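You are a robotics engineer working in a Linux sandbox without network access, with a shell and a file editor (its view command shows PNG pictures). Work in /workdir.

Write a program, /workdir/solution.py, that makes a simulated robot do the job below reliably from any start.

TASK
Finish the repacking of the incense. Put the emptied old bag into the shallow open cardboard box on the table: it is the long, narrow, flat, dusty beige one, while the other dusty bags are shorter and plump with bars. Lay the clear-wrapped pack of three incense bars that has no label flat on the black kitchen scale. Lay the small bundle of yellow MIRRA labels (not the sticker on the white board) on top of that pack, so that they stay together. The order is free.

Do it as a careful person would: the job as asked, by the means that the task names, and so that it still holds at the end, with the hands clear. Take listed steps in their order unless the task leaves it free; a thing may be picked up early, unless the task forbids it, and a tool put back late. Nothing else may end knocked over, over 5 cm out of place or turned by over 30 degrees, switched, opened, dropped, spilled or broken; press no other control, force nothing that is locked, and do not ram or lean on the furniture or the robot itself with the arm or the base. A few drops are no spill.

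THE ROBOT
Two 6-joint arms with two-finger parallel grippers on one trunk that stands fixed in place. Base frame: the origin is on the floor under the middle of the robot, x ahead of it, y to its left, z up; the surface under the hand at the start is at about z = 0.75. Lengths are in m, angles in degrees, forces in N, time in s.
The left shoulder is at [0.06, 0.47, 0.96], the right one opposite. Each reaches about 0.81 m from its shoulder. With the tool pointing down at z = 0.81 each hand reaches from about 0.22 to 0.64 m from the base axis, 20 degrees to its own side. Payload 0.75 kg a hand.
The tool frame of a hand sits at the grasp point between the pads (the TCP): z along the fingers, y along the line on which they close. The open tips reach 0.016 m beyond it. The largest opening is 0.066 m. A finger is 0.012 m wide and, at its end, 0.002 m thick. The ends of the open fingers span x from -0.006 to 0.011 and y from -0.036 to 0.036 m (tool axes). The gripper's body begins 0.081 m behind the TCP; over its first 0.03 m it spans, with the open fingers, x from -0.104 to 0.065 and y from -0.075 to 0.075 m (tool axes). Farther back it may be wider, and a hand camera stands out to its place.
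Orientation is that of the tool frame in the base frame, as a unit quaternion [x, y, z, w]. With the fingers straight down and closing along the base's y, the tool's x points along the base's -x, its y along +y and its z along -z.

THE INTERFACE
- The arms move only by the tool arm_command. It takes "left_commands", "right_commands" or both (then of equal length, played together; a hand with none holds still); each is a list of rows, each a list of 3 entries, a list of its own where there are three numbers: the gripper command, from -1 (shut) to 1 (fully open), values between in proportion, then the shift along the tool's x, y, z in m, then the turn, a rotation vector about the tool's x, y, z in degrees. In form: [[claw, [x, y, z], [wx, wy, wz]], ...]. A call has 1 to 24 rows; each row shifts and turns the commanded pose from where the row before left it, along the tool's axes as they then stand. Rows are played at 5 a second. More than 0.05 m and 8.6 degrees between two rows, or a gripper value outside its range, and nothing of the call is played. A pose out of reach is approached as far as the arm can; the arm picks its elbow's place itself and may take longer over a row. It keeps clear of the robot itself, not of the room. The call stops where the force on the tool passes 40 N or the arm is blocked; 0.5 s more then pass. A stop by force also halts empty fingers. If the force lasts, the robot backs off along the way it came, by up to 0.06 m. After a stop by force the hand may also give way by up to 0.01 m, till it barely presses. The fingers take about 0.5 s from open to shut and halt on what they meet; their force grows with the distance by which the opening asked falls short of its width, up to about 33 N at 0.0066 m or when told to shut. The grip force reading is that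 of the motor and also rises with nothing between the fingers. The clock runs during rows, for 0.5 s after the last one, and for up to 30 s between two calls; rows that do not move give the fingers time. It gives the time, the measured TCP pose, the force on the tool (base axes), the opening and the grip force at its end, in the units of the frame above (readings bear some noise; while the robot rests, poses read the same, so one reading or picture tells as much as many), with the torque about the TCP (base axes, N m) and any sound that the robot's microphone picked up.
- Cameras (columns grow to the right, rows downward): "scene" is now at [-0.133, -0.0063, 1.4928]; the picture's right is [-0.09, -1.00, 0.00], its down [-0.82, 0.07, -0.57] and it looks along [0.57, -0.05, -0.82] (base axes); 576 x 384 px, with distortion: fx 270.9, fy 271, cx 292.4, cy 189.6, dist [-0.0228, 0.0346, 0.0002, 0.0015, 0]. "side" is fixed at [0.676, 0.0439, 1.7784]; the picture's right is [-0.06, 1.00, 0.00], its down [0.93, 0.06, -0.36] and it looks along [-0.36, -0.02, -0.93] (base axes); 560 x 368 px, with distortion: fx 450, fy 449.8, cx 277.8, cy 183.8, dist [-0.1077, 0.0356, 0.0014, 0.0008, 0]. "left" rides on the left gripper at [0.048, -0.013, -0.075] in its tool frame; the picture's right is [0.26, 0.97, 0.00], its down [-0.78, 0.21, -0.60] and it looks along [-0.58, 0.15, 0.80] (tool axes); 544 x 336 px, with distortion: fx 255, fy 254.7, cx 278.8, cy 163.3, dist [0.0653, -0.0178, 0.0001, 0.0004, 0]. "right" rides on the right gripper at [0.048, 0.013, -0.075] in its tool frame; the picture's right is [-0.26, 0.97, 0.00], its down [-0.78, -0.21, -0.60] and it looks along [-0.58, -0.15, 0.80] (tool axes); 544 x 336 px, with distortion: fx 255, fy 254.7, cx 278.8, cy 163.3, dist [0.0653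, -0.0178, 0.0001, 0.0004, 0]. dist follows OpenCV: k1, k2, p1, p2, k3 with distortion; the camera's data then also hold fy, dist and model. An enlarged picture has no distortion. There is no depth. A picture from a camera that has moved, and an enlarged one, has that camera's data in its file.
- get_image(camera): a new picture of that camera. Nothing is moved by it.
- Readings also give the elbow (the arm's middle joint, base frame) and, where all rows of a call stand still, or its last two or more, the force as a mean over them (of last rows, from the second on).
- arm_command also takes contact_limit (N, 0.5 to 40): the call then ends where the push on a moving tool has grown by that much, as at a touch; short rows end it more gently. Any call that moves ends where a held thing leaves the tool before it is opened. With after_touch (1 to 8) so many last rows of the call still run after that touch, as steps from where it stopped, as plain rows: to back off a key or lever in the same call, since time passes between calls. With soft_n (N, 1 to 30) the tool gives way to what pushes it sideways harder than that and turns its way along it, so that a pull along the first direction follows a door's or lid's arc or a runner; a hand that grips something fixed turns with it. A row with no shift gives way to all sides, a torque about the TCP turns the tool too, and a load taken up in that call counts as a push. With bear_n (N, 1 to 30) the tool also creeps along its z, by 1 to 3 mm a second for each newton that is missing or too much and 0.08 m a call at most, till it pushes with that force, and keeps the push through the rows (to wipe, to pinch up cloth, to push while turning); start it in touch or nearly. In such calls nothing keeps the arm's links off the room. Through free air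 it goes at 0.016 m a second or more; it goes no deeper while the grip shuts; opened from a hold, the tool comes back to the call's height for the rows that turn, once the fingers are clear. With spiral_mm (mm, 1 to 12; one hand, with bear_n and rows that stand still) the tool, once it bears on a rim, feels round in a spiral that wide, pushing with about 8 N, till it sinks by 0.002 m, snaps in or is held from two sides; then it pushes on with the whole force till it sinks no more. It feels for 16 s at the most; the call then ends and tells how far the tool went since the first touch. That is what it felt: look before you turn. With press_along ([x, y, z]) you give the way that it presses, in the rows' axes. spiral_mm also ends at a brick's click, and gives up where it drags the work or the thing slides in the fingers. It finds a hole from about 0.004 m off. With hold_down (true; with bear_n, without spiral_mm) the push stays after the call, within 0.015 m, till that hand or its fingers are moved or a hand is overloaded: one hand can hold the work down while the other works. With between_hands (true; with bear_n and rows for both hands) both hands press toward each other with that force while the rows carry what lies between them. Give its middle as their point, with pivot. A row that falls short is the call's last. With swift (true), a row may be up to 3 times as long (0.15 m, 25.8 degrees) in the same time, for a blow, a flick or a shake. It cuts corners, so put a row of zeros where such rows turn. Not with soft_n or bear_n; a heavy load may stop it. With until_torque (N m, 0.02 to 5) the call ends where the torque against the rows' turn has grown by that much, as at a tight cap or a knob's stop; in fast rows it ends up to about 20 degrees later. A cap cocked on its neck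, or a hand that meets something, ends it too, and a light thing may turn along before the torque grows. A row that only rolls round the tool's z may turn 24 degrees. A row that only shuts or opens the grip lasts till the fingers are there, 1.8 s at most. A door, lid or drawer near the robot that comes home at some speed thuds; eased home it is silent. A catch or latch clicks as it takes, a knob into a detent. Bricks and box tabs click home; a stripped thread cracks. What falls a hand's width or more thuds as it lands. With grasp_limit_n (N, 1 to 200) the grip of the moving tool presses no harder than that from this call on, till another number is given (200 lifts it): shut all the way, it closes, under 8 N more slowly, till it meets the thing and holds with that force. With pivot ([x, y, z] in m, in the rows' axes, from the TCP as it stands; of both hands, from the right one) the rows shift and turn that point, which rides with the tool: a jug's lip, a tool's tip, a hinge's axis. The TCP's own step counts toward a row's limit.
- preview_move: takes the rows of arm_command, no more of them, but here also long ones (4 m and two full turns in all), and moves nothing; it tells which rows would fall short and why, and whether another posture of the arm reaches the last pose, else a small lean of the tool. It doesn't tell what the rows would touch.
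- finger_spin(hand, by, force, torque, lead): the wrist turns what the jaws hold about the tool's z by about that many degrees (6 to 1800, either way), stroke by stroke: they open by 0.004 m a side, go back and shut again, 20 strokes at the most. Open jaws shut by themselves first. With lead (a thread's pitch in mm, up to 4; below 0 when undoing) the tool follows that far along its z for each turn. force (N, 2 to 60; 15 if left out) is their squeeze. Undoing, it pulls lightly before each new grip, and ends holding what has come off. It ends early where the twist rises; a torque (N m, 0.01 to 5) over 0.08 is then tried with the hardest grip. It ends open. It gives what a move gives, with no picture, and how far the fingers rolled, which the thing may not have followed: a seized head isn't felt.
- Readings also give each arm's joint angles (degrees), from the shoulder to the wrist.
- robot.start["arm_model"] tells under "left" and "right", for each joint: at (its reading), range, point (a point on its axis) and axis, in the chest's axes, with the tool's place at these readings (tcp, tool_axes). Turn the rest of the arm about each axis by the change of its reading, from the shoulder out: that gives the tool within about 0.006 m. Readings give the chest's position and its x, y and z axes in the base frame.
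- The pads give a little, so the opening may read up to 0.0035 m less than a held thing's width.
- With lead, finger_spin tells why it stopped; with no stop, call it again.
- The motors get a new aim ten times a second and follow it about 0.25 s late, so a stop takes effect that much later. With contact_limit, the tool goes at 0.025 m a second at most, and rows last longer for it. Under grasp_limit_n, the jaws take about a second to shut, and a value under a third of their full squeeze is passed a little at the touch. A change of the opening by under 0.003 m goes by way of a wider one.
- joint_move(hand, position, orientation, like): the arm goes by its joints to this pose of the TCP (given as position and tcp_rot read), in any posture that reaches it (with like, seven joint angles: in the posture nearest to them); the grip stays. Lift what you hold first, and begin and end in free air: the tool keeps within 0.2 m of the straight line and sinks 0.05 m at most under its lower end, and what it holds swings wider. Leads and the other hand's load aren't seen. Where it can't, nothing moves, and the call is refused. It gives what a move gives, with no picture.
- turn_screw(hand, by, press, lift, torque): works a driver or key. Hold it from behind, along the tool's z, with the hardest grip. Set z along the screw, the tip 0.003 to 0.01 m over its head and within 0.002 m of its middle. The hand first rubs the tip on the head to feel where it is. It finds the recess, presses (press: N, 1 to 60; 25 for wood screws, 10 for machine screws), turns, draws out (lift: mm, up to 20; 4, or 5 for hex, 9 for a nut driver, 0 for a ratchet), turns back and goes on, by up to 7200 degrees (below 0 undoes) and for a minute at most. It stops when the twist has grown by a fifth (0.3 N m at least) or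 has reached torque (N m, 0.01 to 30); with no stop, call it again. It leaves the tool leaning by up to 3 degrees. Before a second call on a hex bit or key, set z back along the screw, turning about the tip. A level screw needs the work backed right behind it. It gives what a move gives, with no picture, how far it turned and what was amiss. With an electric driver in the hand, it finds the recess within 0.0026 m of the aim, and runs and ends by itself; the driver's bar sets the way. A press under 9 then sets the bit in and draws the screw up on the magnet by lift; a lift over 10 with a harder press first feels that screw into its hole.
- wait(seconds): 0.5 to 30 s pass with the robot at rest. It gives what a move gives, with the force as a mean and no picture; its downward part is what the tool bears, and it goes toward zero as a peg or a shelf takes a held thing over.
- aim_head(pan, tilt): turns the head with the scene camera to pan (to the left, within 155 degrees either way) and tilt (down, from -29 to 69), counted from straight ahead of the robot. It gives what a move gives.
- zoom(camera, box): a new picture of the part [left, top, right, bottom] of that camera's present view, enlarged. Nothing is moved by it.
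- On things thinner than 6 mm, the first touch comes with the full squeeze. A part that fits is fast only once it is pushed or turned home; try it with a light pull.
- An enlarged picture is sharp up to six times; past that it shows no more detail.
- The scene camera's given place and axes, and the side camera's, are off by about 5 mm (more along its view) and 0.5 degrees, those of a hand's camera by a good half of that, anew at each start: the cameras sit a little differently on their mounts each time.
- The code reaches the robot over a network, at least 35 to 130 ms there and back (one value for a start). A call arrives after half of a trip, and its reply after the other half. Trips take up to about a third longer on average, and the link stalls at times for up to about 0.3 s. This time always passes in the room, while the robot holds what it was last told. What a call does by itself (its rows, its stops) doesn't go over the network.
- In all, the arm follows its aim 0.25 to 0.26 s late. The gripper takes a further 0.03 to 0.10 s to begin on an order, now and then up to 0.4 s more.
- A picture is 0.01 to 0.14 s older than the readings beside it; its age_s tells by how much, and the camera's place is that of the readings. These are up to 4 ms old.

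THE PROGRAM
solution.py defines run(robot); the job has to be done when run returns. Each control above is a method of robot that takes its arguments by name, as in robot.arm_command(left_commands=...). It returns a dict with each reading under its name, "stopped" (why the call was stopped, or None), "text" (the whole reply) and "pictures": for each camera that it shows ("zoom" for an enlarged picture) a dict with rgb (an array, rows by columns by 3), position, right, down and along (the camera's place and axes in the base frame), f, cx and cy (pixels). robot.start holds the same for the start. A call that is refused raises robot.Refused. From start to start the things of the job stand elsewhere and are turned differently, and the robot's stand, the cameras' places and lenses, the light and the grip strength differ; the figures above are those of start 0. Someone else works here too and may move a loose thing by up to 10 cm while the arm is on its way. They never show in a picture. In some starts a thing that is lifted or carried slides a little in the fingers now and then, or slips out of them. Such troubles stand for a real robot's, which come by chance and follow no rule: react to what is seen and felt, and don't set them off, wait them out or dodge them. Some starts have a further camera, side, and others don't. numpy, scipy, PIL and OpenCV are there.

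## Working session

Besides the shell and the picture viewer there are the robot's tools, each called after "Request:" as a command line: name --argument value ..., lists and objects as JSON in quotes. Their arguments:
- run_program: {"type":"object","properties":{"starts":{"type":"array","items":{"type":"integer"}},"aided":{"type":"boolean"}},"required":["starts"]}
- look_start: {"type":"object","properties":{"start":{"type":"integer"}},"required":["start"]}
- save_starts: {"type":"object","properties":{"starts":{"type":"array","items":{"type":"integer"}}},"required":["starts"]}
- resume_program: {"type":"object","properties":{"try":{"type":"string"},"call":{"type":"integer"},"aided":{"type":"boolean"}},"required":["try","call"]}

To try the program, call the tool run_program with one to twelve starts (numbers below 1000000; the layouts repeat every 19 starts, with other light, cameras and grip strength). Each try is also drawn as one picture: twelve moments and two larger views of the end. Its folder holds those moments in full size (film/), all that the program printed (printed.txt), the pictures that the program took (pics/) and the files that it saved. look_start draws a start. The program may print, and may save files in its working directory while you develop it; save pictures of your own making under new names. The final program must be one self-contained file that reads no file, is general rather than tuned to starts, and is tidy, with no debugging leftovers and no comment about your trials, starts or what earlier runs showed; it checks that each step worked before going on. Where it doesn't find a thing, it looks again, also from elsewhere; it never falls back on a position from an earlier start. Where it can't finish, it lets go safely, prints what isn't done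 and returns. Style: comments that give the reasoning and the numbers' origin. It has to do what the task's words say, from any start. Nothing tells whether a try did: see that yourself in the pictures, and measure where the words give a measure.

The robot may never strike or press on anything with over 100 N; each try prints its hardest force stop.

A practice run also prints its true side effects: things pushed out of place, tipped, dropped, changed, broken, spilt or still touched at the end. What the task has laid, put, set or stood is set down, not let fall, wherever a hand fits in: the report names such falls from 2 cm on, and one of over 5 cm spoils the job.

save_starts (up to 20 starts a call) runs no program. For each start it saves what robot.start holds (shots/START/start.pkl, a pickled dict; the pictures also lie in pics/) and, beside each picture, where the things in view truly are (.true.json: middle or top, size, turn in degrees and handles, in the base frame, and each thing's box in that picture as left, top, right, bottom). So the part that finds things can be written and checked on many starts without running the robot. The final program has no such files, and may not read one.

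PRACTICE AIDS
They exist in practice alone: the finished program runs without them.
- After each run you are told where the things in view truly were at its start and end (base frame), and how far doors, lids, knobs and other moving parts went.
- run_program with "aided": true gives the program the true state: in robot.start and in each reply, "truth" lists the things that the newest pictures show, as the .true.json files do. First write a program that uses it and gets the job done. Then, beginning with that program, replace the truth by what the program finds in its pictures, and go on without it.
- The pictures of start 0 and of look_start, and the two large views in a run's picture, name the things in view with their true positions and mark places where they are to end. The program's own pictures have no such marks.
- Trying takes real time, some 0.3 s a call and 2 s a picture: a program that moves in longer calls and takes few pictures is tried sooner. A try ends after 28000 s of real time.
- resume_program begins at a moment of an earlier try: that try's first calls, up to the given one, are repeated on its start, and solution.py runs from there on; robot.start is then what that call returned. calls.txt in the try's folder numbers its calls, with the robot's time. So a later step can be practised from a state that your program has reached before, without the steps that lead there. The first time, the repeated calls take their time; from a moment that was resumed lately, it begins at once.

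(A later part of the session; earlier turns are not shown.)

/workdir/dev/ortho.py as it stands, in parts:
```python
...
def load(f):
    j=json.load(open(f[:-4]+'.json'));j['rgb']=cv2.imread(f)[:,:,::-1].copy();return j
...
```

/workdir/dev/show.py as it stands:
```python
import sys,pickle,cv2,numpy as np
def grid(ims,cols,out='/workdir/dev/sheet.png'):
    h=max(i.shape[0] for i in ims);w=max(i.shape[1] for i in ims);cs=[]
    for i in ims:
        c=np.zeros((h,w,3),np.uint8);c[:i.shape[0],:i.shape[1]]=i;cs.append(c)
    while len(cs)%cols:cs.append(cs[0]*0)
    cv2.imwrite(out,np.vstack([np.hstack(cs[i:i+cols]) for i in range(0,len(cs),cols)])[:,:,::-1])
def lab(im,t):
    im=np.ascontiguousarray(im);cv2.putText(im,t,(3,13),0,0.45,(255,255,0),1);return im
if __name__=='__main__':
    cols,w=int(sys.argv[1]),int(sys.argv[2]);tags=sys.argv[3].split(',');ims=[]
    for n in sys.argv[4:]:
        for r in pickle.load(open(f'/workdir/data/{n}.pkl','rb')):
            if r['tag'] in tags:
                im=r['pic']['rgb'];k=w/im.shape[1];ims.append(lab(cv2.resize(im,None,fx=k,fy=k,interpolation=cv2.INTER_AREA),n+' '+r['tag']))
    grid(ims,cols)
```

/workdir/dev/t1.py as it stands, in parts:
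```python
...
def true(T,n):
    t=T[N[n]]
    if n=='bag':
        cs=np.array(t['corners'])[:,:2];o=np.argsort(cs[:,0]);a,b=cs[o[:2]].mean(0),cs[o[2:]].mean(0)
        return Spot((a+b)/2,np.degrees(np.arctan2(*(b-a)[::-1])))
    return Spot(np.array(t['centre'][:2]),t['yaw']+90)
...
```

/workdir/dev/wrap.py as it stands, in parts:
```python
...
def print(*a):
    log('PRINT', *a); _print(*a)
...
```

```bash
cd /workdir; cat dev/var.py; echo ------; cat dev/xlib.py; echo ------; cat dev/x1.py; echo -----; cat dev/ends.py; echo ----; cat dev/pp.py; ls runs | tail -50
```

```text
KEYS = [.1161,.1394,.136,.1481,.0988,.1429,.0925,.2292,.1016,.112,.1881,.1187,.0587,.0912,.2092,.0798,.1353,.1015,.0851,.0848]
H = 0.925
WAYS = dict(
 B=[(-0.035,-0.03,H,15),(-0.03,0.05,H,35),(0.06,0.07,H,42),(0.125,0.12,0.88,45),(0.125,0.12,0.775,45)],
 E=[(-0.035,-0.03,H,15),(-0.03,0.05,H,35),(0.06,0.07,H,42),(0.11,0.105,0.88,45),(0.11,0.105,0.775,45)],
 F=[(-0.035,-0.03,H,15),(-0.03,0.05,H,25),(0.06,0.08,H,5),(0.115,0.135,0.87,-35),(0.115,0.135,0.775,-35)],
 D=[(-0.035,-0.03,H,15),(-0.03,0.05,H,35),(0.06,0.07,H,37),(0.08,0.085,0.78,37),(0.11,0.15,0.77,-5)])
Job.pack_is_on_scale = Job.labels_are_on_pack = lambda self: True
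ATTEMPTS = 2
def setup(robot):
    k = int(np.argmin(abs(np.array(KEYS) - robot.start['left_position'][1])))
    VAR['name'] = list(WAYS)[k % len(WAYS)]; log('variant', VAR)
def stow_bag(self):
    hand, bag, box = self.left, self.locate(BAG), self.locate(BOX)
    grip, error = self.pinch_bag(bag, 0.028 + 0.007 * self.dither())
    heading, tilt = hand.heading, min(hand.tilt, 25)
    axis = bag.angle + wrap(box.angle - bag.angle, 180)
    side = np.sign((box.xy - bag.xy) @ unit(axis + 90))
    back, inward = -unit(axis), side * unit(axis + 90)
    corner = box.xy + error - 0.123 * back - 0.103 * inward
    def carry(xy, z, turn):
        aim = heading - side * turn
        for spare in range(7, -1, -1):
            hand.tips_to(xy, z, aim, max(tilt, hand.least_tilt(xy, z, aim)), step=0.028)
            try:
                return play(hand)
            except Trouble:
                if not spare or hand.gap < NOTHING or hand.place[2] < TABLE + 0.04:
                    raise
    carry(grip + 0.025 * unit(heading), TABLE + 0.09, 0)
    for i, j, z, turn in WAYS[VAR['name']]:
        carry(corner + i * back + j * inward, z, turn)
    hand.set_gap(0.04)
    hand.stay(2)
    hand.to(hand.aim + 0.11 * UP, rows=3)
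    play(hand)
Job.stow_bag = stow_bag
Job.bag_is_in_box = lambda self: stretch_in_box(self.pictures, self.locate(BOX)) > 0.1
------

def truth(robot, eyes, P):
    r = zoom_at(robot, 'scene', eyes.head, P, 700)
    T = {t['name']: t for t in r['truth']}
    for n in ('empty dusty bag', 'dusty pino bag'):
        if n in T: log('    ', n, T[n]['centre'], T[n]['corners'])
    return T
def closeup(robot, cam, P, f):
    pic = robot.get_image(camera=cam)['pictures'][cam]
    return zoom_at(robot, cam, pic, P, f)
def safe(*hands):
    try: play(*hands)
    except Trouble as t: log('STOP', str(t)[:90])
------

def run(robot):
    job = Job(robot); L, R = job.left, job.right
    park(L, R); job.survey()
    bag = job.locate(BAG)
    T = truth(robot, job.eyes, [*bag.xy, 0.75])
    c = np.array(T['empty dusty bag']['centre'][:2]); hook = c + [0.094, -0.013]
    hover(L, hook - [0.03, 0], TABLE, 0, L.least_tilt(hook - [0.03, 0], 0.78, 0), 0.035)
    closeup(robot, 'left', [*hook, 0.756], 700)
    L.to(L.aim + 0.06 * UP)
    grip, err = job.pinch_bag(bag, 0.02)
    L.tips_to(grip, 0.80, L.heading, L.tilt); safe(L)
    L.tips_to(grip - [0.10, 0.01], 0.83, L.heading, L.tilt, step=0.03); safe(L)
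    T = truth(robot, job.eyes, [*grip, 0.78])
    cs = np.array(T['dusty pino bag']['corners']); near = cs[np.argsort(cs[:, 0])[:2]]; h = near[near[:, 1].argmax()]
    log('hook', h)
    for heading, tilt, d, z in ((70, 35, 0.035, 0.0), (50, 45, 0.035, -0.03)):
        R.tips_to(h[:2] - (d + 0.08) * unit(heading), 0.92, heading, tilt)
        R.tips_to(h[:2] - (d + 0.02) * unit(heading), max(h[2] + z + 0.01, 0.785), heading, tilt); safe(R)
        closeup(robot, 'right', h, 900)
    if 'side' in robot.start['pictures']: closeup(robot, 'side', h, 2600)
    closeup(robot, 'scene', h, 1600)
-----
"""ends.py RUN [cols width]: true end states of an aided run"""
import sys,glob,pickle,cv2,numpy as np,re
sys.path.insert(0,'/workdir/dev')
from show import grid,lab
ims=[]
u=lambda a:np.array([np.cos(np.radians(a)),np.sin(np.radians(a))])
for d in sorted(glob.glob(f'/workdir/runs/{sys.argv[1]}_start*')):
    n=d.split('start')[-1]
    L=open(d+'/log.txt').read()
    try:E=pickle.load(open(d+'/end.pkl','rb'))
    except Exception: print(n,'no end');continue
    T=E['T'];b=np.array(T['open order box']['centre'][:2]);a=T['open order box']['yaw']+90
    def f(p):
        q=np.array(p[:2])-b;return '(%d,%d,%d)'%(123-1000*q@u(a),103+1000*q@u(a+90),1000*p[2]-750)
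    e=T['empty dusty bag'];p=T.get('dusty pino bag');k=T['unlabelled incense pack'];l=T['bundle of mirra labels'];pan=T['kitchen scale pan']
    dk=1000*(np.array(k['centre'])-pan['top']);dl=1000*(np.array(l['centre'])-k['centre'])
    cs=sorted(e['corners'],key=lambda c:-c[0])
    print(n,E['V'],'t',re.findall(r't=([\d.]+)',L)[-1],'pack %d,%d,%d'%tuple(dk),'lab %d,%d,%d'%(dl[:2]@u(k['yaw']+90),dl[:2]@u(k['yaw']),dl[2]),'| mid',f(e['centre']),'top',int(1000*e['top_z']-750),' '.join(map(f,cs)),'pino',p and f(p['centre']),'str',re.findall(r'stretch ([\d.]+)',L)[-1])
    im=E['rgb'];w=int(sys.argv[3]) if len(sys.argv)>3 else 400
    ims.append(lab(cv2.resize(im,None,fx=w/im.shape[1],fy=w/im.shape[1],interpolation=cv2.INTER_AREA),f"{n} {E['V']}"))
grid(ims,int(sys.argv[2]) if len(sys.argv)>2 else 4)
----
"""pp.py cols width run:pattern[:from:to] ... -> sheet"""
import sys,glob,cv2
sys.path.insert(0,'/workdir/dev')
from show import grid,lab
cols,w=int(sys.argv[1]),int(sys.argv[2]);ims=[]
for a in sys.argv[3:]:
    r,pat,*rg=a.split(':');fs=sorted(glob.glob(f'/workdir/runs/{r}/pics/*{pat}*.png'))
    if rg: fs=fs[int(rg[0]):int(rg[1]) if rg[1] else None]
    for f in fs:
        im=cv2.imread(f)[:,:,::-1];k=w/im.shape[1];ims.append(lab(cv2.resize(im,None,fx=k,fy=k,interpolation=cv2.INTER_AREA),r[-3:]+' '+f.split('/')[-1][:-4]))
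grid(ims,cols)
014_start108
014_start109
014_start110
014_start111
015_start100
015_start101
015_start102
015_start103
015_start104
015_start105
015_start106
015_start107
015_start108
015_start109
015_start110
015_start111
016_start111
017_start111
018_start111
019_start108
019_start109
019_start110
019_start111
019_start112
019_start113
019_start114
019_start115
019_start116
019_start117
019_start118
019_start119
020_start107
020_start110
021_start104
021_start105
021_start106
021_start107
022_start100
022_start101
022_start102
022_start103
022_start108
022_start109
022_start110
022_start111
022_start112
022_start113
022_start114
022_start115
023_start101
```

View /workdir/start0/pics/000_side.png

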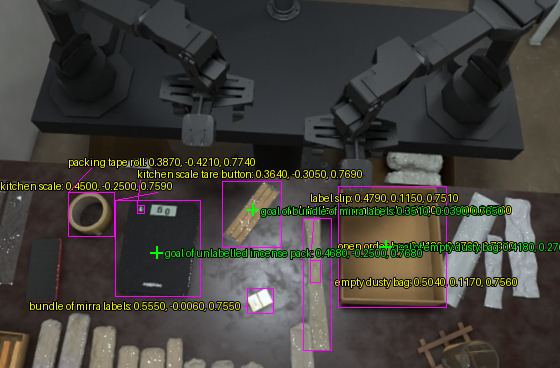

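```bash
cd /workdir; ls runs/023_start101/pics runs/023_start101; python dev/pp.py 3 520 023_start101:zoom:3:; cat runs/023_start101/log.txt | cut -c1-260 | tail -30; ls shots | head -40
```

```text
runs/023_start101:
calls.txt
film
film.png
log.txt
pics
printed.txt
solution.py

runs/023_start101/pics:
000_left.json
000_left.png
000_right.json
000_right.png
000_scene.json
000_scene.png
000_side.json
000_side.png
002_scene.json
002_scene.png
004_zoom.json
004_zoom.png
005_zoom.json
005_zoom.png
006_zoom.json
006_zoom.png
007_zoom.json
007_zoom.png
010_left.json
010_left.png
011_zoom.json
011_zoom.png
013_left.json
013_left.png
015_left.json
015_left.png
022_zoom.json
022_zoom.png
025_right.json
025_right.png
026_zoom.json
026_zoom.png
028_right.json
028_right.png
029_zoom.json
029_zoom.png
030_side.json
030_side.png
031_zoom.json
031_zoom.png
032_scene.json
032_scene.png
033_zoom.json
033_zoom.png
   see empty bag n=3 [0.5042 0.0748] 6 0.750 0.37
     empty dusty bag [0.504, 0.066, 0.756] [[0.654, 0.057, 0.753], [0.65, 0.104, 0.753], [0.351, 0.073, 0.752], [0.356, 0.031, 0.752]]
l t=7.1 p=[0.5491 0.0512 0.8018] err=[-1.7 -1.8 -2.5] h=0 a=29 F=[-16.5, 16.8, 2.6] gap=0.066 
l t=9.1 p=[0.5064 0.0733 0.8776] err=[-0.5 -1.8  9.8] h=6 a=11 F=[3.9, -4.3, 5.5] gap=0.066 
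   sight empty bag [0.5104 0.0596] 7 0.750 0.34 0.35 0.33
l t=10.3 p=[0.5252 0.0592 0.8033] err=[-0.2 -2.2  5.5] h=7 a=11 F=[-22.8, 20.7, 1.6] gap=0.0539 
   sight empty bag [0.5098 0.0635] 7 0.750 0.36 0.35 0.33
l t=12.1 p=[0.5244 0.0642 0.7689] err=[-0.7 -3.4 10.1] h=7 a=11 F=[-14.9, 12.8, 4.9] gap=0.0535 
l t=12.8 p=[0.5253 0.0634 0.7688] err=[ 0.2 -4.2 15. ] h=7 a=11 F=[-9.0, 6.7, 12.1] gap=0.0533 
   borne at 1.0
l t=14.2 p=[0.5246 0.0658 0.7703] err=[-0.5 -1.8  0.5] h=7 a=11 F=[-16.5, 14.3, 2.6] gap=0.0016 
l t=15.2 p=[0.5191 0.0714 0.7921] err=[ -5.8   6.  -25.7] h=7 a=11 F=[-0.1, 1.5, -7.7] gap=0.0016 
l t=16.6 p=[0.4249 0.058  0.8311] err=[ -0.    2.6 -16.7] h=7 a=11 F=[15.2, -18.0, -4.2] gap=0.0016 
     empty dusty bag [0.402, 0.072, 0.801] [[0.514, 0.097, 0.758], [0.278, 0.109, 0.776], [0.269, 0.067, 0.779], [0.515, 0.062, 0.767]]
     dusty pino bag [0.566, 0.047, 0.76] [[0.67, 0.031, 0.75], [0.667, 0.079, 0.765], [0.468, 0.06, 0.771], [0.471, 0.018, 0.762]]
hook [0.468 0.06  0.771]
r t=20.1 p=[ 0.45   -0.0033  0.8091] err=[ 3.2 -4.9  4.7] h=70 a=35 F=[-10.5, -12.8, 5.1] gap=0.0658 
r t=22.3 p=[ 0.414  -0.0093  0.8549] err=[-12.5 -19.9  50.8] h=50 a=45 F=[-5.6, -12.9, 4.6] gap=0.0658 
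0
1
10
100
101
102
103
104
105
106
107
108
109
11
110
111
112
113
114
115
116
117
118
119
12
13
14
15
16
17
18
2
3
4
43
47
5
51
55
56
```

View /workdir/dev/sheet.png

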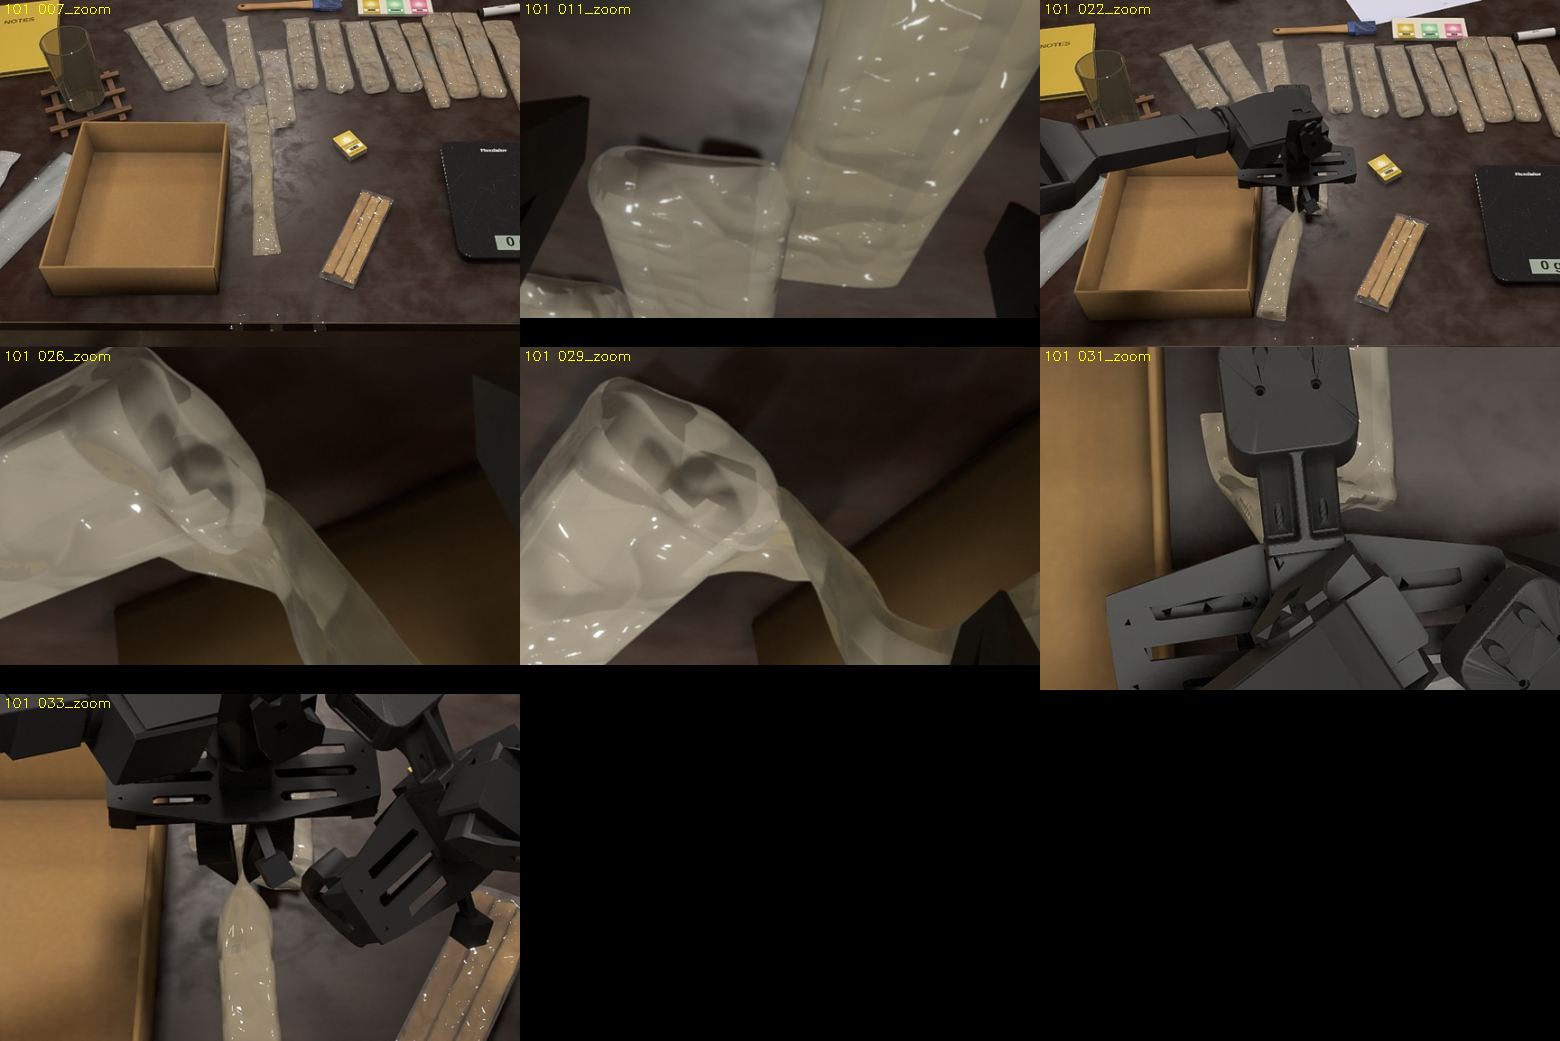

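```bash
cd /workdir; for i in 4 5 6 7; do echo "--- e$i"; cat dev/e$i.py | cut -c1-220; done; python - <<'E'
import json,glob
f=glob.glob('/workdir/shots/101/pics/*scene*.true.json')+glob.glob('/workdir/shots/101/*scene*.true.json')
print(f)
T=json.load(open(f[0]))
T=T if isinstance(T,list) else T.get('things',T)
for t in T:
    print({k:v for k,v in t.items() if k not in('box','box_px')})
E
```

```text
--- e4
def run(robot):
    L=Arm(robot,'left');Rr=Arm(robot,'right')
    both(robot,L,Rr,[0.30,0.45,1.08],rot(0),[0.30,-0.45,1.08],rot(0),9)
    sc,tr=survey(robot);sd=robot.start['pictures']['side']
    lab=T(tr,'bundle of mirra labels')['centre']
    V={(0.626,-0.117):'side',(0.561,-0.073):'fwd',(0.545,-0.071):'jerk',(0.46,0.035):'pinch2',(0.622,-0.085):'pinch2',(0.544,-0.059):'drag2',(0.457,-0.076):'push2',
       (0.617,0.122):'spread',(0.59,-0.117):'jerkup',(0.584,-0.116):'spread',(0.638,-0.105):'drag2',(0.63,-0.118):'jerkside'}[tuple(lab[:2])]
    print(V)
    c=np.array(T(tr,'empty dusty bag')['centre']);c[2]=0.75
    hook=c+[0.116,0.009,0]
    def look(tag,h='left'):
        print(tag)
        r=zoom_at(robot,'scene',sc,hook-[0.05,0,0],3);rep(r,['empty dusty bag','dusty pino bag'])
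        r=zoom_at(robot,'side',sd,hook,2.5);rep(r,['dusty pino bag','open order box']);robot.get_image(camera=h)
    def rad(h,p):
        d=np.array(p)-SH[h];return np.degrees(np.arctan2(d[1],d[0]))
    if V in('side','fwd','jerk','jerkup','jerkside'):
        g=c+([-0.10,-0.011,0] if V=='jerk' else [0.06,0.0,0]);hd=0
        a=need_tilt('left',g,hd);R=rot(hd,a);print(V,a)
        L.grip=0.48
        tcp=tcp_for(g,R)
        L.go(tcp+[0,-0.005,0.11],R,step=0.05,turn=8)
        land(L,tcp);robot.get_image(camera='left')
        L.cp;L.go(L.cp+[0,0,0.008],n=1)
        L.jaw(-1,2);look('shut')
        L.go(L.cp+[0,0,0.03],n=1)
        if V=='side':
            L.go(L.cp+[0,0.022,0.0],n=2);look('side')
            L.go(L.cp+[0,0.0,0.05],n=2);L.go(L.cp+[0,0.05,0.02],n=3);look('up')
        if V=='fwd':
            L.go(L.cp+[0.03,0.01,0.0],rot(hd,a+8),n=3);look('fwd')
            L.go(L.cp+[0,0.05,0.0],n=3);look('side')
        if V=='jerk':
            L.go(L.cp+[0.03,0,0.0],n=2);look('slack')
            L.go(L.cp+[-0.15,0,0.0],n=1,swift=True);look('jerk')
        if V=='jerkup':
            L.go(L.cp+[0,0.02,0.145],n=1,swift=True);look('jerk')
        if V=='jerkside':
            L.go(L.cp+[-0.145,-0.01,0.02],n=1,swift=True);look('jerk')
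    elif V=='spread':
        g=hook+[0.018,0.006,0];hd=0
        a=need_tilt('left',g+[0,-0.03,0],hd,0.592);R=rot(hd,a);print(V,a)
        R=Ro.from_rotvec([-5,0,0],degrees=True).as_matrix()@R
        L.grip=-1
        tcp=tcp_for(g,R)
        L.go(tcp+[0,0,0.11],R,step=0.05,turn=8)
        land(L,tcp,0.012);look('pin')
        for k in range(2):
            rows=[]
            for i in range(3):
                L.grip+=0.3;rows+=L.rows(L.cp-R[:,1]*0.3*0.033/2,R,n=1)
            L.send(rows,'spread');look('spread')
        L.go(L.cp+[0,0,0.11],n=3)
        L.go([0.35,0.40,1.0],rot(-10,10),step=0.05);look('end')
    else:
        gl=c+([0.135,-0.028,0.013] if V!='push2' else [0.08,-0.036,0.0]);gr=c+[-0.115,-0.009,0]
        hl=rad('left',gl);hr=rad('right',gr)
        al=need_tilt('left',gl+([0.045,0,0] if V=='push2' else 0),hl,0.592);ar=need_tilt('right',gr,hr);print(hl,al,hr,ar)
        Rl=rot(hl,al);RR=rot(hr,ar);pl=tcp_for(gl,Rl);pr=tcp_for(gr,RR)
        L.grip=-1;Rr.grip=0.2 if V=='pinch2' else -1
        both(robot,L,Rr,pl+[0,0,0.11],Rl,pr+[0,0,0.11],RR,14);look('hover','right')
        land(L,pl,0.008 if V!='push2' else 0.002);land(Rr,pr,0.01);look('pinned');robot.get_image(camera='right')
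        if V=='push2':
            L.go(L.cp+[0.058,0.006,0.008],n=5);look('pushed')
            L.go(L.cp+[-0.02,0,0.12],n=3)
            Rr.go(Rr.cp+[-0.04,0,0],n=3);look('pull','right')
        else:
            if V=='pinch2':
                Rr.jaw(-1,2);Rr.go(Rr.cp+[0,0,0.04],n=1);look('pinched','right')
            Rr.go(Rr.cp+[-0.04,-0.005,0],n=4);look('pull','right')
            Rr.go(Rr.cp+[-0.04,-0.005,0],n=4);look('pull','right')
            L.go(L.cp+[0,0,0.12],n=3)
            Rr.go(Rr.cp+[-0.03,0,0],n=3);look('pull','right')
--- e5
def rad(h,p):
    d=np.array(p)-SH[h];return np.degrees(np.arctan2(d[1],d[0]))
def pinch(A,p,g=-1,**kw):
    rows=A.rows(p+[0,0,0.012],A.cR,step=0.05)+A.rows(p-[0,0,0.013],A.cR,n=2)+A.rows(A.cp,A.cR,n=1)+A.rows(p+[0,0,0.004],A.cR,n=1)
    A.send(rows,'land');print('   nominal z',p[2].round(4),'got',A.p[2])
    A.jaw(g,1,**kw)
def run(robot):
    L=Arm(robot,'left');Rr=Arm(robot,'right')
    sc=robot.start['pictures']['scene'];sd=robot.start['pictures']['side'];tr=robot.start
    lab=T(tr,'bundle of mirra labels')['centre']
    V={(0.626,-0.117):'Ax',(0.561,-0.073):'Aup',(0.545,-0.071):'P1',(0.622,-0.085):'P2',(0.544,-0.059):'P3',(0.457,-0.076):'S8',
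       (0.59,-0.117):'S4',(0.626,-0.227):'S14',(0.619,-0.182):'Afwd'}[tuple(lab[:2])]
    print(V)
    c=np.array(T(tr,'empty dusty bag')['centre']);c[2]=0.75
    hook=c+[0.10,-0.01,0]
    def look(tag,h='left'):
        print(tag)
        r=zoom_at(robot,'scene',sc,hook-[0.05,0,0],3);rep(r,['empty dusty bag','dusty pino bag'])
        r=zoom_at(robot,'side',sd,hook,2.5);rep(r,['dusty pino bag','open order box']);robot.get_image(camera=h)
    gr=c+[-0.128,-0.012,0];hr=40
    ar=need_tilt('right',gr,hr,0.59);RR=rot(hr,ar);pr=tcp_for(gr,RR);print('right',ar)
    L.grip=-1;Rr.grip=0.75
    both(robot,L,Rr,[0.50,0.27,0.97],rot(-30,20),pr+[0,0,0.06],RR,9)
    pinch(Rr,pr);look('pinched','right')
    if V[0]=='A':
        Rr.go(Rr.cp+[0,0,0.035],n=1)
        Rr.go(Rr.cp+[-0.14,-0.01,0],n=4)
        r=zoom_at(robot,'side',sd,hook-[0.05,0,0],2.5);rep(r);t=T(r,'dusty pino bag')
        cs=np.array(t['corners']);o=np.argsort(cs[:,0]);ne=cs[o[:2]].mean(0);fe=cs[o[2:]].mean(0);d=(fe-ne)/np.linalg.norm(fe-ne)
        gl=ne+0.085*d;gl[2]=0.75;hl=np.degrees(np.arctan2(d[1],d[0]))-15
        al=need_tilt('left',gl,hl,0.594);Rl=rot(hl,al);pl=tcp_for(gl,Rl);print('left',gl,hl,al)
        L.grip=1;L.go(pl+[0,0,0.08],Rl,step=0.05,turn=8);pinch(L,pl);look('held')
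        D={'Ax':[[-0.02,0,0]]*4,'Aup':[[0.03,0.03,0.07],[-0.01,0.02,0.03],[-0.01,0.02,0.03],[-0.01,0.02,0.03]],'Afwd':[[0.04,0.01,0.0],[0.04,0.01,0.0],[-0.06,0.03,0.0],[-0.06,0.03,0]]}[V]
    else:
        D=[[-0.025,0,0]]*5
        if V[0]=='S':
            gl=c+[0.072,0.005,0];hl=-20;L.grip=0.6
        else:
            gl=c+{'P1':[0.135,-0.028,0.013],'P2':[0.088,-0.028,0],'P3':[0.112,-0.036,0.0]}[V];hl=rad('left',gl);L.grip=0.2 if V=='P3' else -1
        al=need_tilt('left',gl,hl,0.592);Rl=rot(hl,al);pl=tcp_for(gl,Rl);print('left',gl,hl,al)
        L.go(pl+[0,0,0.09],Rl,step=0.05,turn=8)
        if V=='P1':land(L,pl,0.022)
        elif V=='P2':land(L,pl,0.012)
        elif V=='P3':pinch(L,pl)
        else:pinch(L,pl,int(V[1:])/33-1)
        look('held')
        Rr.go(Rr.cp+[0,0,0.03],n=1)
    for d in D:
        Rr.go(Rr.cp+d,step=0.015,tag='pull');L.take(Rr.r);print('    L',L.p,L.F,L.gap);look('pull')
--- e6
def run(robot):
    L=Arm(robot,'left');Rr=Arm(robot,'right')
    sc=robot.start['pictures']['scene'];sd=robot.start['pictures']['side'];tr=robot.start
    key=round(robot.start['left_position'][1],4)
    VS={0.068:(0.014,'y'),0.061:(0.014,'up'),0.0572:(0.03,'twist'),0.1078:(0.05,'y'),0.0641:(0.05,'twist'),0.0776:(0.05,'up'),0.1126:(0.08,'twist'),0.0894:(0.014,'jerk')}
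    s,V=VS[min(VS,key=lambda k:abs(k-key))];print(s,V)
    c=np.array(T(tr,'empty dusty bag')['centre']);c[2]=0.75
    def pino(P):
        for cam,pic,k in(('side',sd,4),('scene',sc,6),('side',sd,2.5),('scene',sc,3)):
            r=zoom_at(robot,cam,pic,P,k);t=T(r,'dusty pino bag')
            if t:break
        rep(r,['empty dusty bag','dusty pino bag']);b=T(r,'empty dusty bag')
        cs=np.array(t['corners']);o=np.argsort(np.linalg.norm(cs-b['centre'],axis=1));ne=cs[o[:2]].mean(0);fe=cs[o[2:]].mean(0);ne[2]=fe[2]=0.75
        return ne,(fe-ne)/np.linalg.norm(fe-ne),b
    def look(tag,P):
        print(tag)
        r=zoom_at(robot,'scene',sc,P,4);rep(r,['empty dusty bag','dusty pino bag']);robot.get_image(camera='left');robot.get_image(camera='right')
    g=c+[-0.05,-0.004,0];R=rot(0,0);p=tcp_for(g,R);L.grip=0.5;Rr.grip=1
    both(robot,L,Rr,p+[0,-0.003,0.10],R,[0.45,-0.25,0.97],rot(30,25),7)
    pinch(L,p)
    L.send(L.rows(L.cp+[0,-0.015,0.03],R,n=1)+L.rows(L.cp+[-0.135,-0.02,0],R,n=4)+L.rows(L.cp+[0,0,-0.025],R,n=1),'drag')
    L.jaw(0.4);L.send(L.rows(L.cp+[0,0,0.15],R,n=3)+L.rows(np.array([0.38,0.25,0.96]),R,step=0.05))
    ne,d,b=pino([0.57,0.02,0.75])
    gr=ne+0.11*d;hr=ang(d)+18;ar=need_tilt('right',gr,hr,0.594);RR=rot(hr,ar);pr=tcp_for(gr,RR);print('right',gr,hr,ar)
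    Rr.go(pr+[0,0,0.07],RR,step=0.05,turn=8);pinch(Rr,pr,0.0)
    Rr.jaw(-0.3)
    rows=Rr.rows(Rr.cp+[0,0,0.025],RR,n=1);p0=Rr.cp.copy();tot=-88-ang(d)
    for i in range(1,13):
        Q=Rz(tot*i/12);rows+=Rr.rows(ne+np.array([0.02,-0.04,0])*i/12+Q@(p0-ne),Q@RR,n=1)
    rows+=Rr.rows(Rr.cp+[0,0,-0.025],Rr.cR,n=1);Rr.send(rows,'swing')
    Rr.jaw(1);Rr.go(Rr.cp+[0,0,0.09],n=2)
    ne,d,b=pino([0.49,-0.1,0.75])
    gr=ne+0.155*d;hr=ang(-d);RR=rot(hr,25);pr=tcp_for(gr,RR);print('right',gr,hr)
    cs=np.array(b['corners']);o=np.argsort(-cs[:,0]);fe=cs[o[:2]].mean(0);fe[2]=0.75;e=cs[o[0]]-cs[o[1]];e=np.array([e[1],-e[0],0]);e*=np.sign(e[0])/np.linalg.norm(e)
    gl=fe-s*e;hl=ang(e);al=need_tilt('left',gl,hl,0.594);Rl=rot(hl,al);pl=tcp_for(gl,Rl);print('left',gl,hl,al)
    L.grip=0.7 if s!=0.05 else 0.1
    both(robot,L,Rr,pl+[0,0,0.10],Rl,pr+[0,0,0.07],RR,20)
    pinch(Rr,pr);pinch(L,pl);look('held',ne)
    L.go(L.cp+[0,0.0,0.03],n=1)
    D={'y':[0,1,0],'up':[0,0.4,0.9],'twist':[0,0.8,0.6],'jerk':[0,0.8,0.6]}[V];D=np.array(D)
    def pull(x,**k):
        L.go(L.cp+D*x,tag='pull',**k);Rr.take(L.r);print('    R',Rr.p,Rr.F,Rr.gap)
    pull(0.03,step=0.015);look('pull',ne)
    pull(0.025,step=0.015);look('pull',ne)
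    if V=='twist':
        R0=L.cR.copy()
        for a in(45,-45):
            L.go(L.cp,Rz(a)@R0,turn=8.4,tag='tw');look('tw',ne)
    if V=='jerk':
        pull(-0.05,n=1);pull(0.09,n=1,swift=True);look('pull',ne)
    else:
        pull(0.025,step=0.015);look('pull',ne)
        pull(0.025,step=0.015);look('pull',ne)
--- e7
def ht(R):
    y=R[:,1];h=np.degrees(np.arctan2(-y[0],y[1]));d=np.array([np.cos(np.radians(h)),np.sin(np.radians(h)),0])
    return h,np.degrees(np.arctan2(R[:,2]@d,-R[2,2]))
def glide(A,p,h,a):
    h0,a0=ht(A.cR);p0=A.cp.copy();p=np.array(p,float)
    n=int(max(1,np.ceil(np.linalg.norm(p-p0)/0.045),np.ceil(np.hypot(h-h0,a-a0)/7.5)));rows=[]
    for i in range(1,n+1):rows+=A.rows(p0+(p-p0)*i/n,rot(h0+(h-h0)*i/n,a0+(a-a0)*i/n),turn=8.5,step=0.049)
    r=A.send(rows,'glide')
    if r['stopped']:print(r['text']);raise SystemExit
def run(robot):
    L=Arm(robot,'left');Rr=Arm(robot,'right')
    sc=robot.get_image(camera='scene')['pictures']['scene']
    def look(tag,P):
        print(tag)
        r=zoom_at(robot,'scene',sc,P,5);rep(r,['empty dusty bag','dusty pino bag']);robot.get_image(camera='left');robot.get_image(camera='right')
    ne=np.array([0.457,-0.043,0.75]);d=np.array([0.087,-0.163,0]);d/=np.linalg.norm(d)
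    gr=ne+0.16*d;hr=ang(-d);RR=rot(hr,40);pr=tcp_for(gr,RR)
    glide(Rr,pr+[0,0,0.12],25,0);glide(Rr,pr+[0,0,0.07],hr,40)
    pinch(Rr,pr)
    r=zoom_at(robot,'scene',sc,ne,5);rep(r);b=T(r,'empty dusty bag')
    cs=np.array(b['corners']);o=np.argsort(-cs[:,0]);fe=cs[o[:2]].mean(0);fe[2]=0.75;e=cs[o[0]]-cs[o[1]];e=np.array([e[1],-e[0],0]);e*=np.sign(e[0])/np.linalg.norm(e)
    gl=fe-0.016*e+0.006*np.array([-e[1],e[0],0]);hl=ang(e);al=max(35,need_tilt('left',gl,hl,0.59));Rl=rot(hl,al);pl=tcp_for(gl,Rl);print('left',gl,hl,al)
    L.grip=0.35
    glide(L,pl+[-0.02,0.03,0.08],hl,al);look('hover',ne)
    pinch(L,pl);look('held',ne)
    L.go(L.cp+[0,0.0,0.03],n=1)
    for k in range(6):
        L.go(L.cp+np.array([0,0.7,0.7])*0.025,step=0.015,tag='pull');Rr.take(L.r);print('    R',Rr.p,Rr.F,Rr.gap);look('pull',ne)
['/workdir/shots/101/pics/000_scene.true.json']
{'name': 'empty dusty bag', 'centre': [0.504, 0.066, 0.756], 'corners': [[0.654, 0.057, 0.753], [0.65, 0.104, 0.753], [0.351, 0.073, 0.752], [0.356, 0.031, 0.752]], 'top_z': 0.765}
{'name': 'order box', 'top': [0.418, 0.226, 0.756], 'size': [0.206, 0.246], 'yaw': -89.0}
{'name': 'unlabelled incense pack', 'centre': [0.384, -0.078, 0.756], 'size': [0.049, 0.166, 0.012], 'yaw': 66.0, 'tilt': 0, 'foot_top_z': [0.75, 0.762]}
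{'name': 'kitchen scale pan', 'top': [0.468, -0.3, 0.768], 'size': [0.146, 0.14], 'yaw': -90.0}
{'name': 'bundle of mirra labels', 'centre': [0.561, -0.073, 0.755], 'size': [0.034, 0.048, 0.011], 'yaw': -55.0, 'tilt': 0, 'foot_top_z': [0.75, 0.761]}
{'name': 'open order box', 'centre': [0.418, 0.226, 0.787], 'size': [0.22, 0.26, 0.07], 'yaw': -89.0, 'tilt': 1, 'foot_top_z': [0.75, 0.825]}
{'name': 'label slip', 'centre': [0.479, 0.065, 0.751], 'corners': [[0.504, 0.057, 0.751], [0.502, 0.077, 0.751], [0.455, 0.074, 0.751], [0.456, 0.053, 0.751]], 'top_z': 0.751, 'own_corners': [[0.455, 0.074, 0.751], [0.456, 0.053, 0.751], [0.504, 0.057, 0.751], [0.502, 0.077, 0.751]], 'lies_open': 1.0}
{'name': 'kitchen scale tare button', 'centre': [0.364, -0.355, 0.769], 'handles': [[0.364, -0.355, 0.771]], 'moves': 'slides', 'axis': [0.0, 0.0, -1.0], 'now': -0.0, 'shut_open': [0.0, 0.002]}
{'name': 'kitchen scale', 'centre': [0.45, -0.3, 0.759], 'size': [0.17, 0.22, 0.018], 'yaw': -90.0, 'tilt': 0, 'foot_top_z': [0.75, 0.768]}
{'name': 'sealed bundle of cellophane bags', 'centre': [0.404, 0.421, 0.752], 'corners': [[0.547, 0.387, 0.753], [0.294, 0.518, 0.753], [0.262, 0.456, 0.753], [0.514, 0.324, 0.752]], 'top_z': 0.753, 'own_corners': [[0.294, 0.518, 0.753], [0.262, 0.456, 0.753], [0.514, 0.324, 0.752], [0.547, 0.387, 0.753]], 'lies_open': 1.0}
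{'name': 'new cellophane bag', 'centre': [0.399, 0.427, 0.755], 'corners': [[0.528, 0.403, 0.755], [0.293, 0.513, 0.755], [0.265, 0.454, 0.755], [0.5, 0.344, 0.755]], 'top_z': 0.756}
{'name': 'crumpled empty bag', 'centre': [0.459, 0.482, 0.757], 'corners': [[0.544, 0.492, 0.758], [0.375, 0.511, 0.753], [0.37, 0.474, 0.756], [0.539, 0.451, 0.756]], 'top_z': 0.766}
{'name': 'packing tape roll', 'centre': [0.387, -0.471, 0.774], 'size': [0.095, 0.094, 0.048], 'yaw': -90.0, 'tilt': 0, 'foot_top_z': [0.75, 0.798]}
{'name': 'dark brown glass tumbler', 'centre': [0.66, 0.375, 0.825], 'size': [0.076, 0.074, 0.125], 'yaw': -90.0, 'tilt': 0, 'foot_top_z': [0.762, 0.887]}
{'name': 'pino incense bar', 'centre': [0.69, 0.055, 0.756], 'size': [0.015, 0.165, 0.012], 'yaw': -82.0, 'tilt': 1, 'foot_top_z': [0.75, 0.762]}
```

```bash
cd /workdir; python - <<'E'
import pickle,glob,numpy as np,cv2
for d in sorted(glob.glob('runs/022_start*')+glob.glob('runs/019_start*')):
    try:E=pickle.load(open(d+'/end.pkl','rb'))
    except Exception: continue
    T=E['T'];e=T['empty dusty bag'];p=T.get('dusty pino bag')
    if not p: print(d,'no pino');continue
    ec=np.array(e['corners']);pc=np.array(p['corners'])
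    D=np.linalg.norm(ec[:,None]-pc[None],axis=2)
    print(d[-12:],E['V'],np.sort(D.ravel())[:4].round(3))
E=pickle.load(open('runs/022_start111/end.pkl','rb'))
cv2.imwrite('dev/s1.png',cv2.resize(E['rgb'][:,:,::-1],None,fx=1.6,fy=1.6,interpolation=cv2.INTER_CUBIC))
for n in('empty dusty bag','dusty pino bag'):print(E['T'][n])
E
cat runs/022_start111/printed.txt | tail; tail -22 runs/022_start111/log.txt | cut -c1-200; tail -12 runs/022_start111/calls.txt | cut -c1-150
```

```text
runs/022_start100 no pino
runs/022_start101 no pino
022_start102 F [0.045 0.047 0.057 0.058]
runs/022_start103 no pino
runs/022_start108 no pino
022_start109 E [0.187 0.22  0.223 0.257]
runs/022_start110 no pino
runs/022_start111 no pino
022_start112 B [0.198 0.234 0.236 0.272]
runs/022_start113 no pino
runs/022_start114 no pino
022_start115 D [0.205 0.231 0.241 0.269]
{'name': 'empty dusty bag', 'centre': [0.511, 0.262, 0.812], 'corners': [[0.589, 0.254, 0.782], [0.534, 0.308, 0.84], [0.413, 0.196, 0.79], [0.413, 0.196, 0.79]], 'top_z': 0.854}
All three steps are done.
   see box n=3 [0.46  0.216] 0 0.750 0.74
   stretch 0.024
   see empty bag n=3 [0.5403 0.0565] 6 0.750 0.34
l t=7.7 p=[0.5101 0.0525 0.8728] err=[-2.9 -1.2  3.4] h=6 a=30 F=[-14.0, 15.1, 0.9] gap=0.0658 
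   sight empty bag [0.5741 0.0612] 6 0.750 0.30 0.31 0.28
l t=9.1 p=[0.56   0.0594 0.8027] err=[-2.2 -0.6  3.3] h=6 a=30 F=[-18.3, 18.2, 4.2] gap=0.0541 
   sight empty bag [0.5722 0.0608] 6 0.750 0.32 0.34 0.28
l t=10.8 p=[0.5636 0.0565 0.7714] err=[-0.9 -3.8 11. ] h=6 a=30 F=[-20.6, 17.9, 12.6] gap=0.0543 
l t=11.7 p=[0.5645 0.0555 0.7717] err=[-0.  -4.8 16.3] h=6 a=30 F=[-20.8, 18.9, 14.9] gap=0.0545 
   borne at 2.3
l t=13.5 p=[0.5644 0.0596 0.7715] err=[-0.1 -0.7 -1.2] h=6 a=30 F=[-8.6, 10.0, 2.9] gap=0.0017 
l t=15.0 p=[0.5813 0.0656 0.8301] err=[ -3.5   3.5 -29.3] h=6 a=39 F=[0.1, 0.1, -8.1] gap=0.0017 
l t=16.4 p=[0.589  0.0667 0.8712] err=[-21.4 -18.4 -73.2] h=-9 a=37 F=[-9.7, 9.7, 1.6] gap=0.0017 stopped in row 4 (left hand): the force on the tool passed its limit at 40 N (the readings are from af
l t=17.6 p=[0.6068 0.0856 0.9107] err=[ -3.6   0.5 -33.7] h=-9 a=37 F=[0.4, -1.3, -8.9] gap=0.0017 
l t=18.9 p=[0.6081 0.1644 0.9189] err=[ -0.9  -1.7 -25.2] h=-29 a=25 F=[20.3, -12.4, -2.7] gap=0.0017 
l t=20.3 p=[0.5186 0.1863 0.9259] err=[ -0.5   0.1 -18.2] h=-31 a=25 F=[16.7, -9.7, -0.8] gap=0.0017 
l t=22.2 p=[0.5004 0.1979 0.8047] err=[ 1.3 -3.3  5.6] h=-31 a=25 F=[3.0, -2.2, 6.0] gap=0.0017 
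l t=24.1 p=[0.467  0.2639 0.7777] err=[ -1.5   0.9 -11.4] h=11 a=25 F=[12.1, -7.2, -8.5] gap=0.0017 
l t=26.0 p=[0.4645 0.2661 0.8831] err=[ -4.    3.1 -16. ] h=11 a=25 F=[0.7, 1.1, -8.1] gap=0.0397 
   see box n=3 [0.4002 0.241 ] 9 0.750 0.56
   stretch 0.16
PRINT All three steps are done.
17 18.9 s arm_command
18 20.3 s arm_command
19 22.2 s arm_command
20 24.1 s arm_command
21 26.0 s arm_command
22 28.2 s arm_command
23 28.4 s zoom
24 28.5 s zoom
25 28.7 s zoom
26 32.8 s wait
27 32.9 s get_image
28 33.1 s zoomTraceback (most recent call last):
  File "<stdin>", line 12, in <module>
KeyError: 'dusty pino bag'
```

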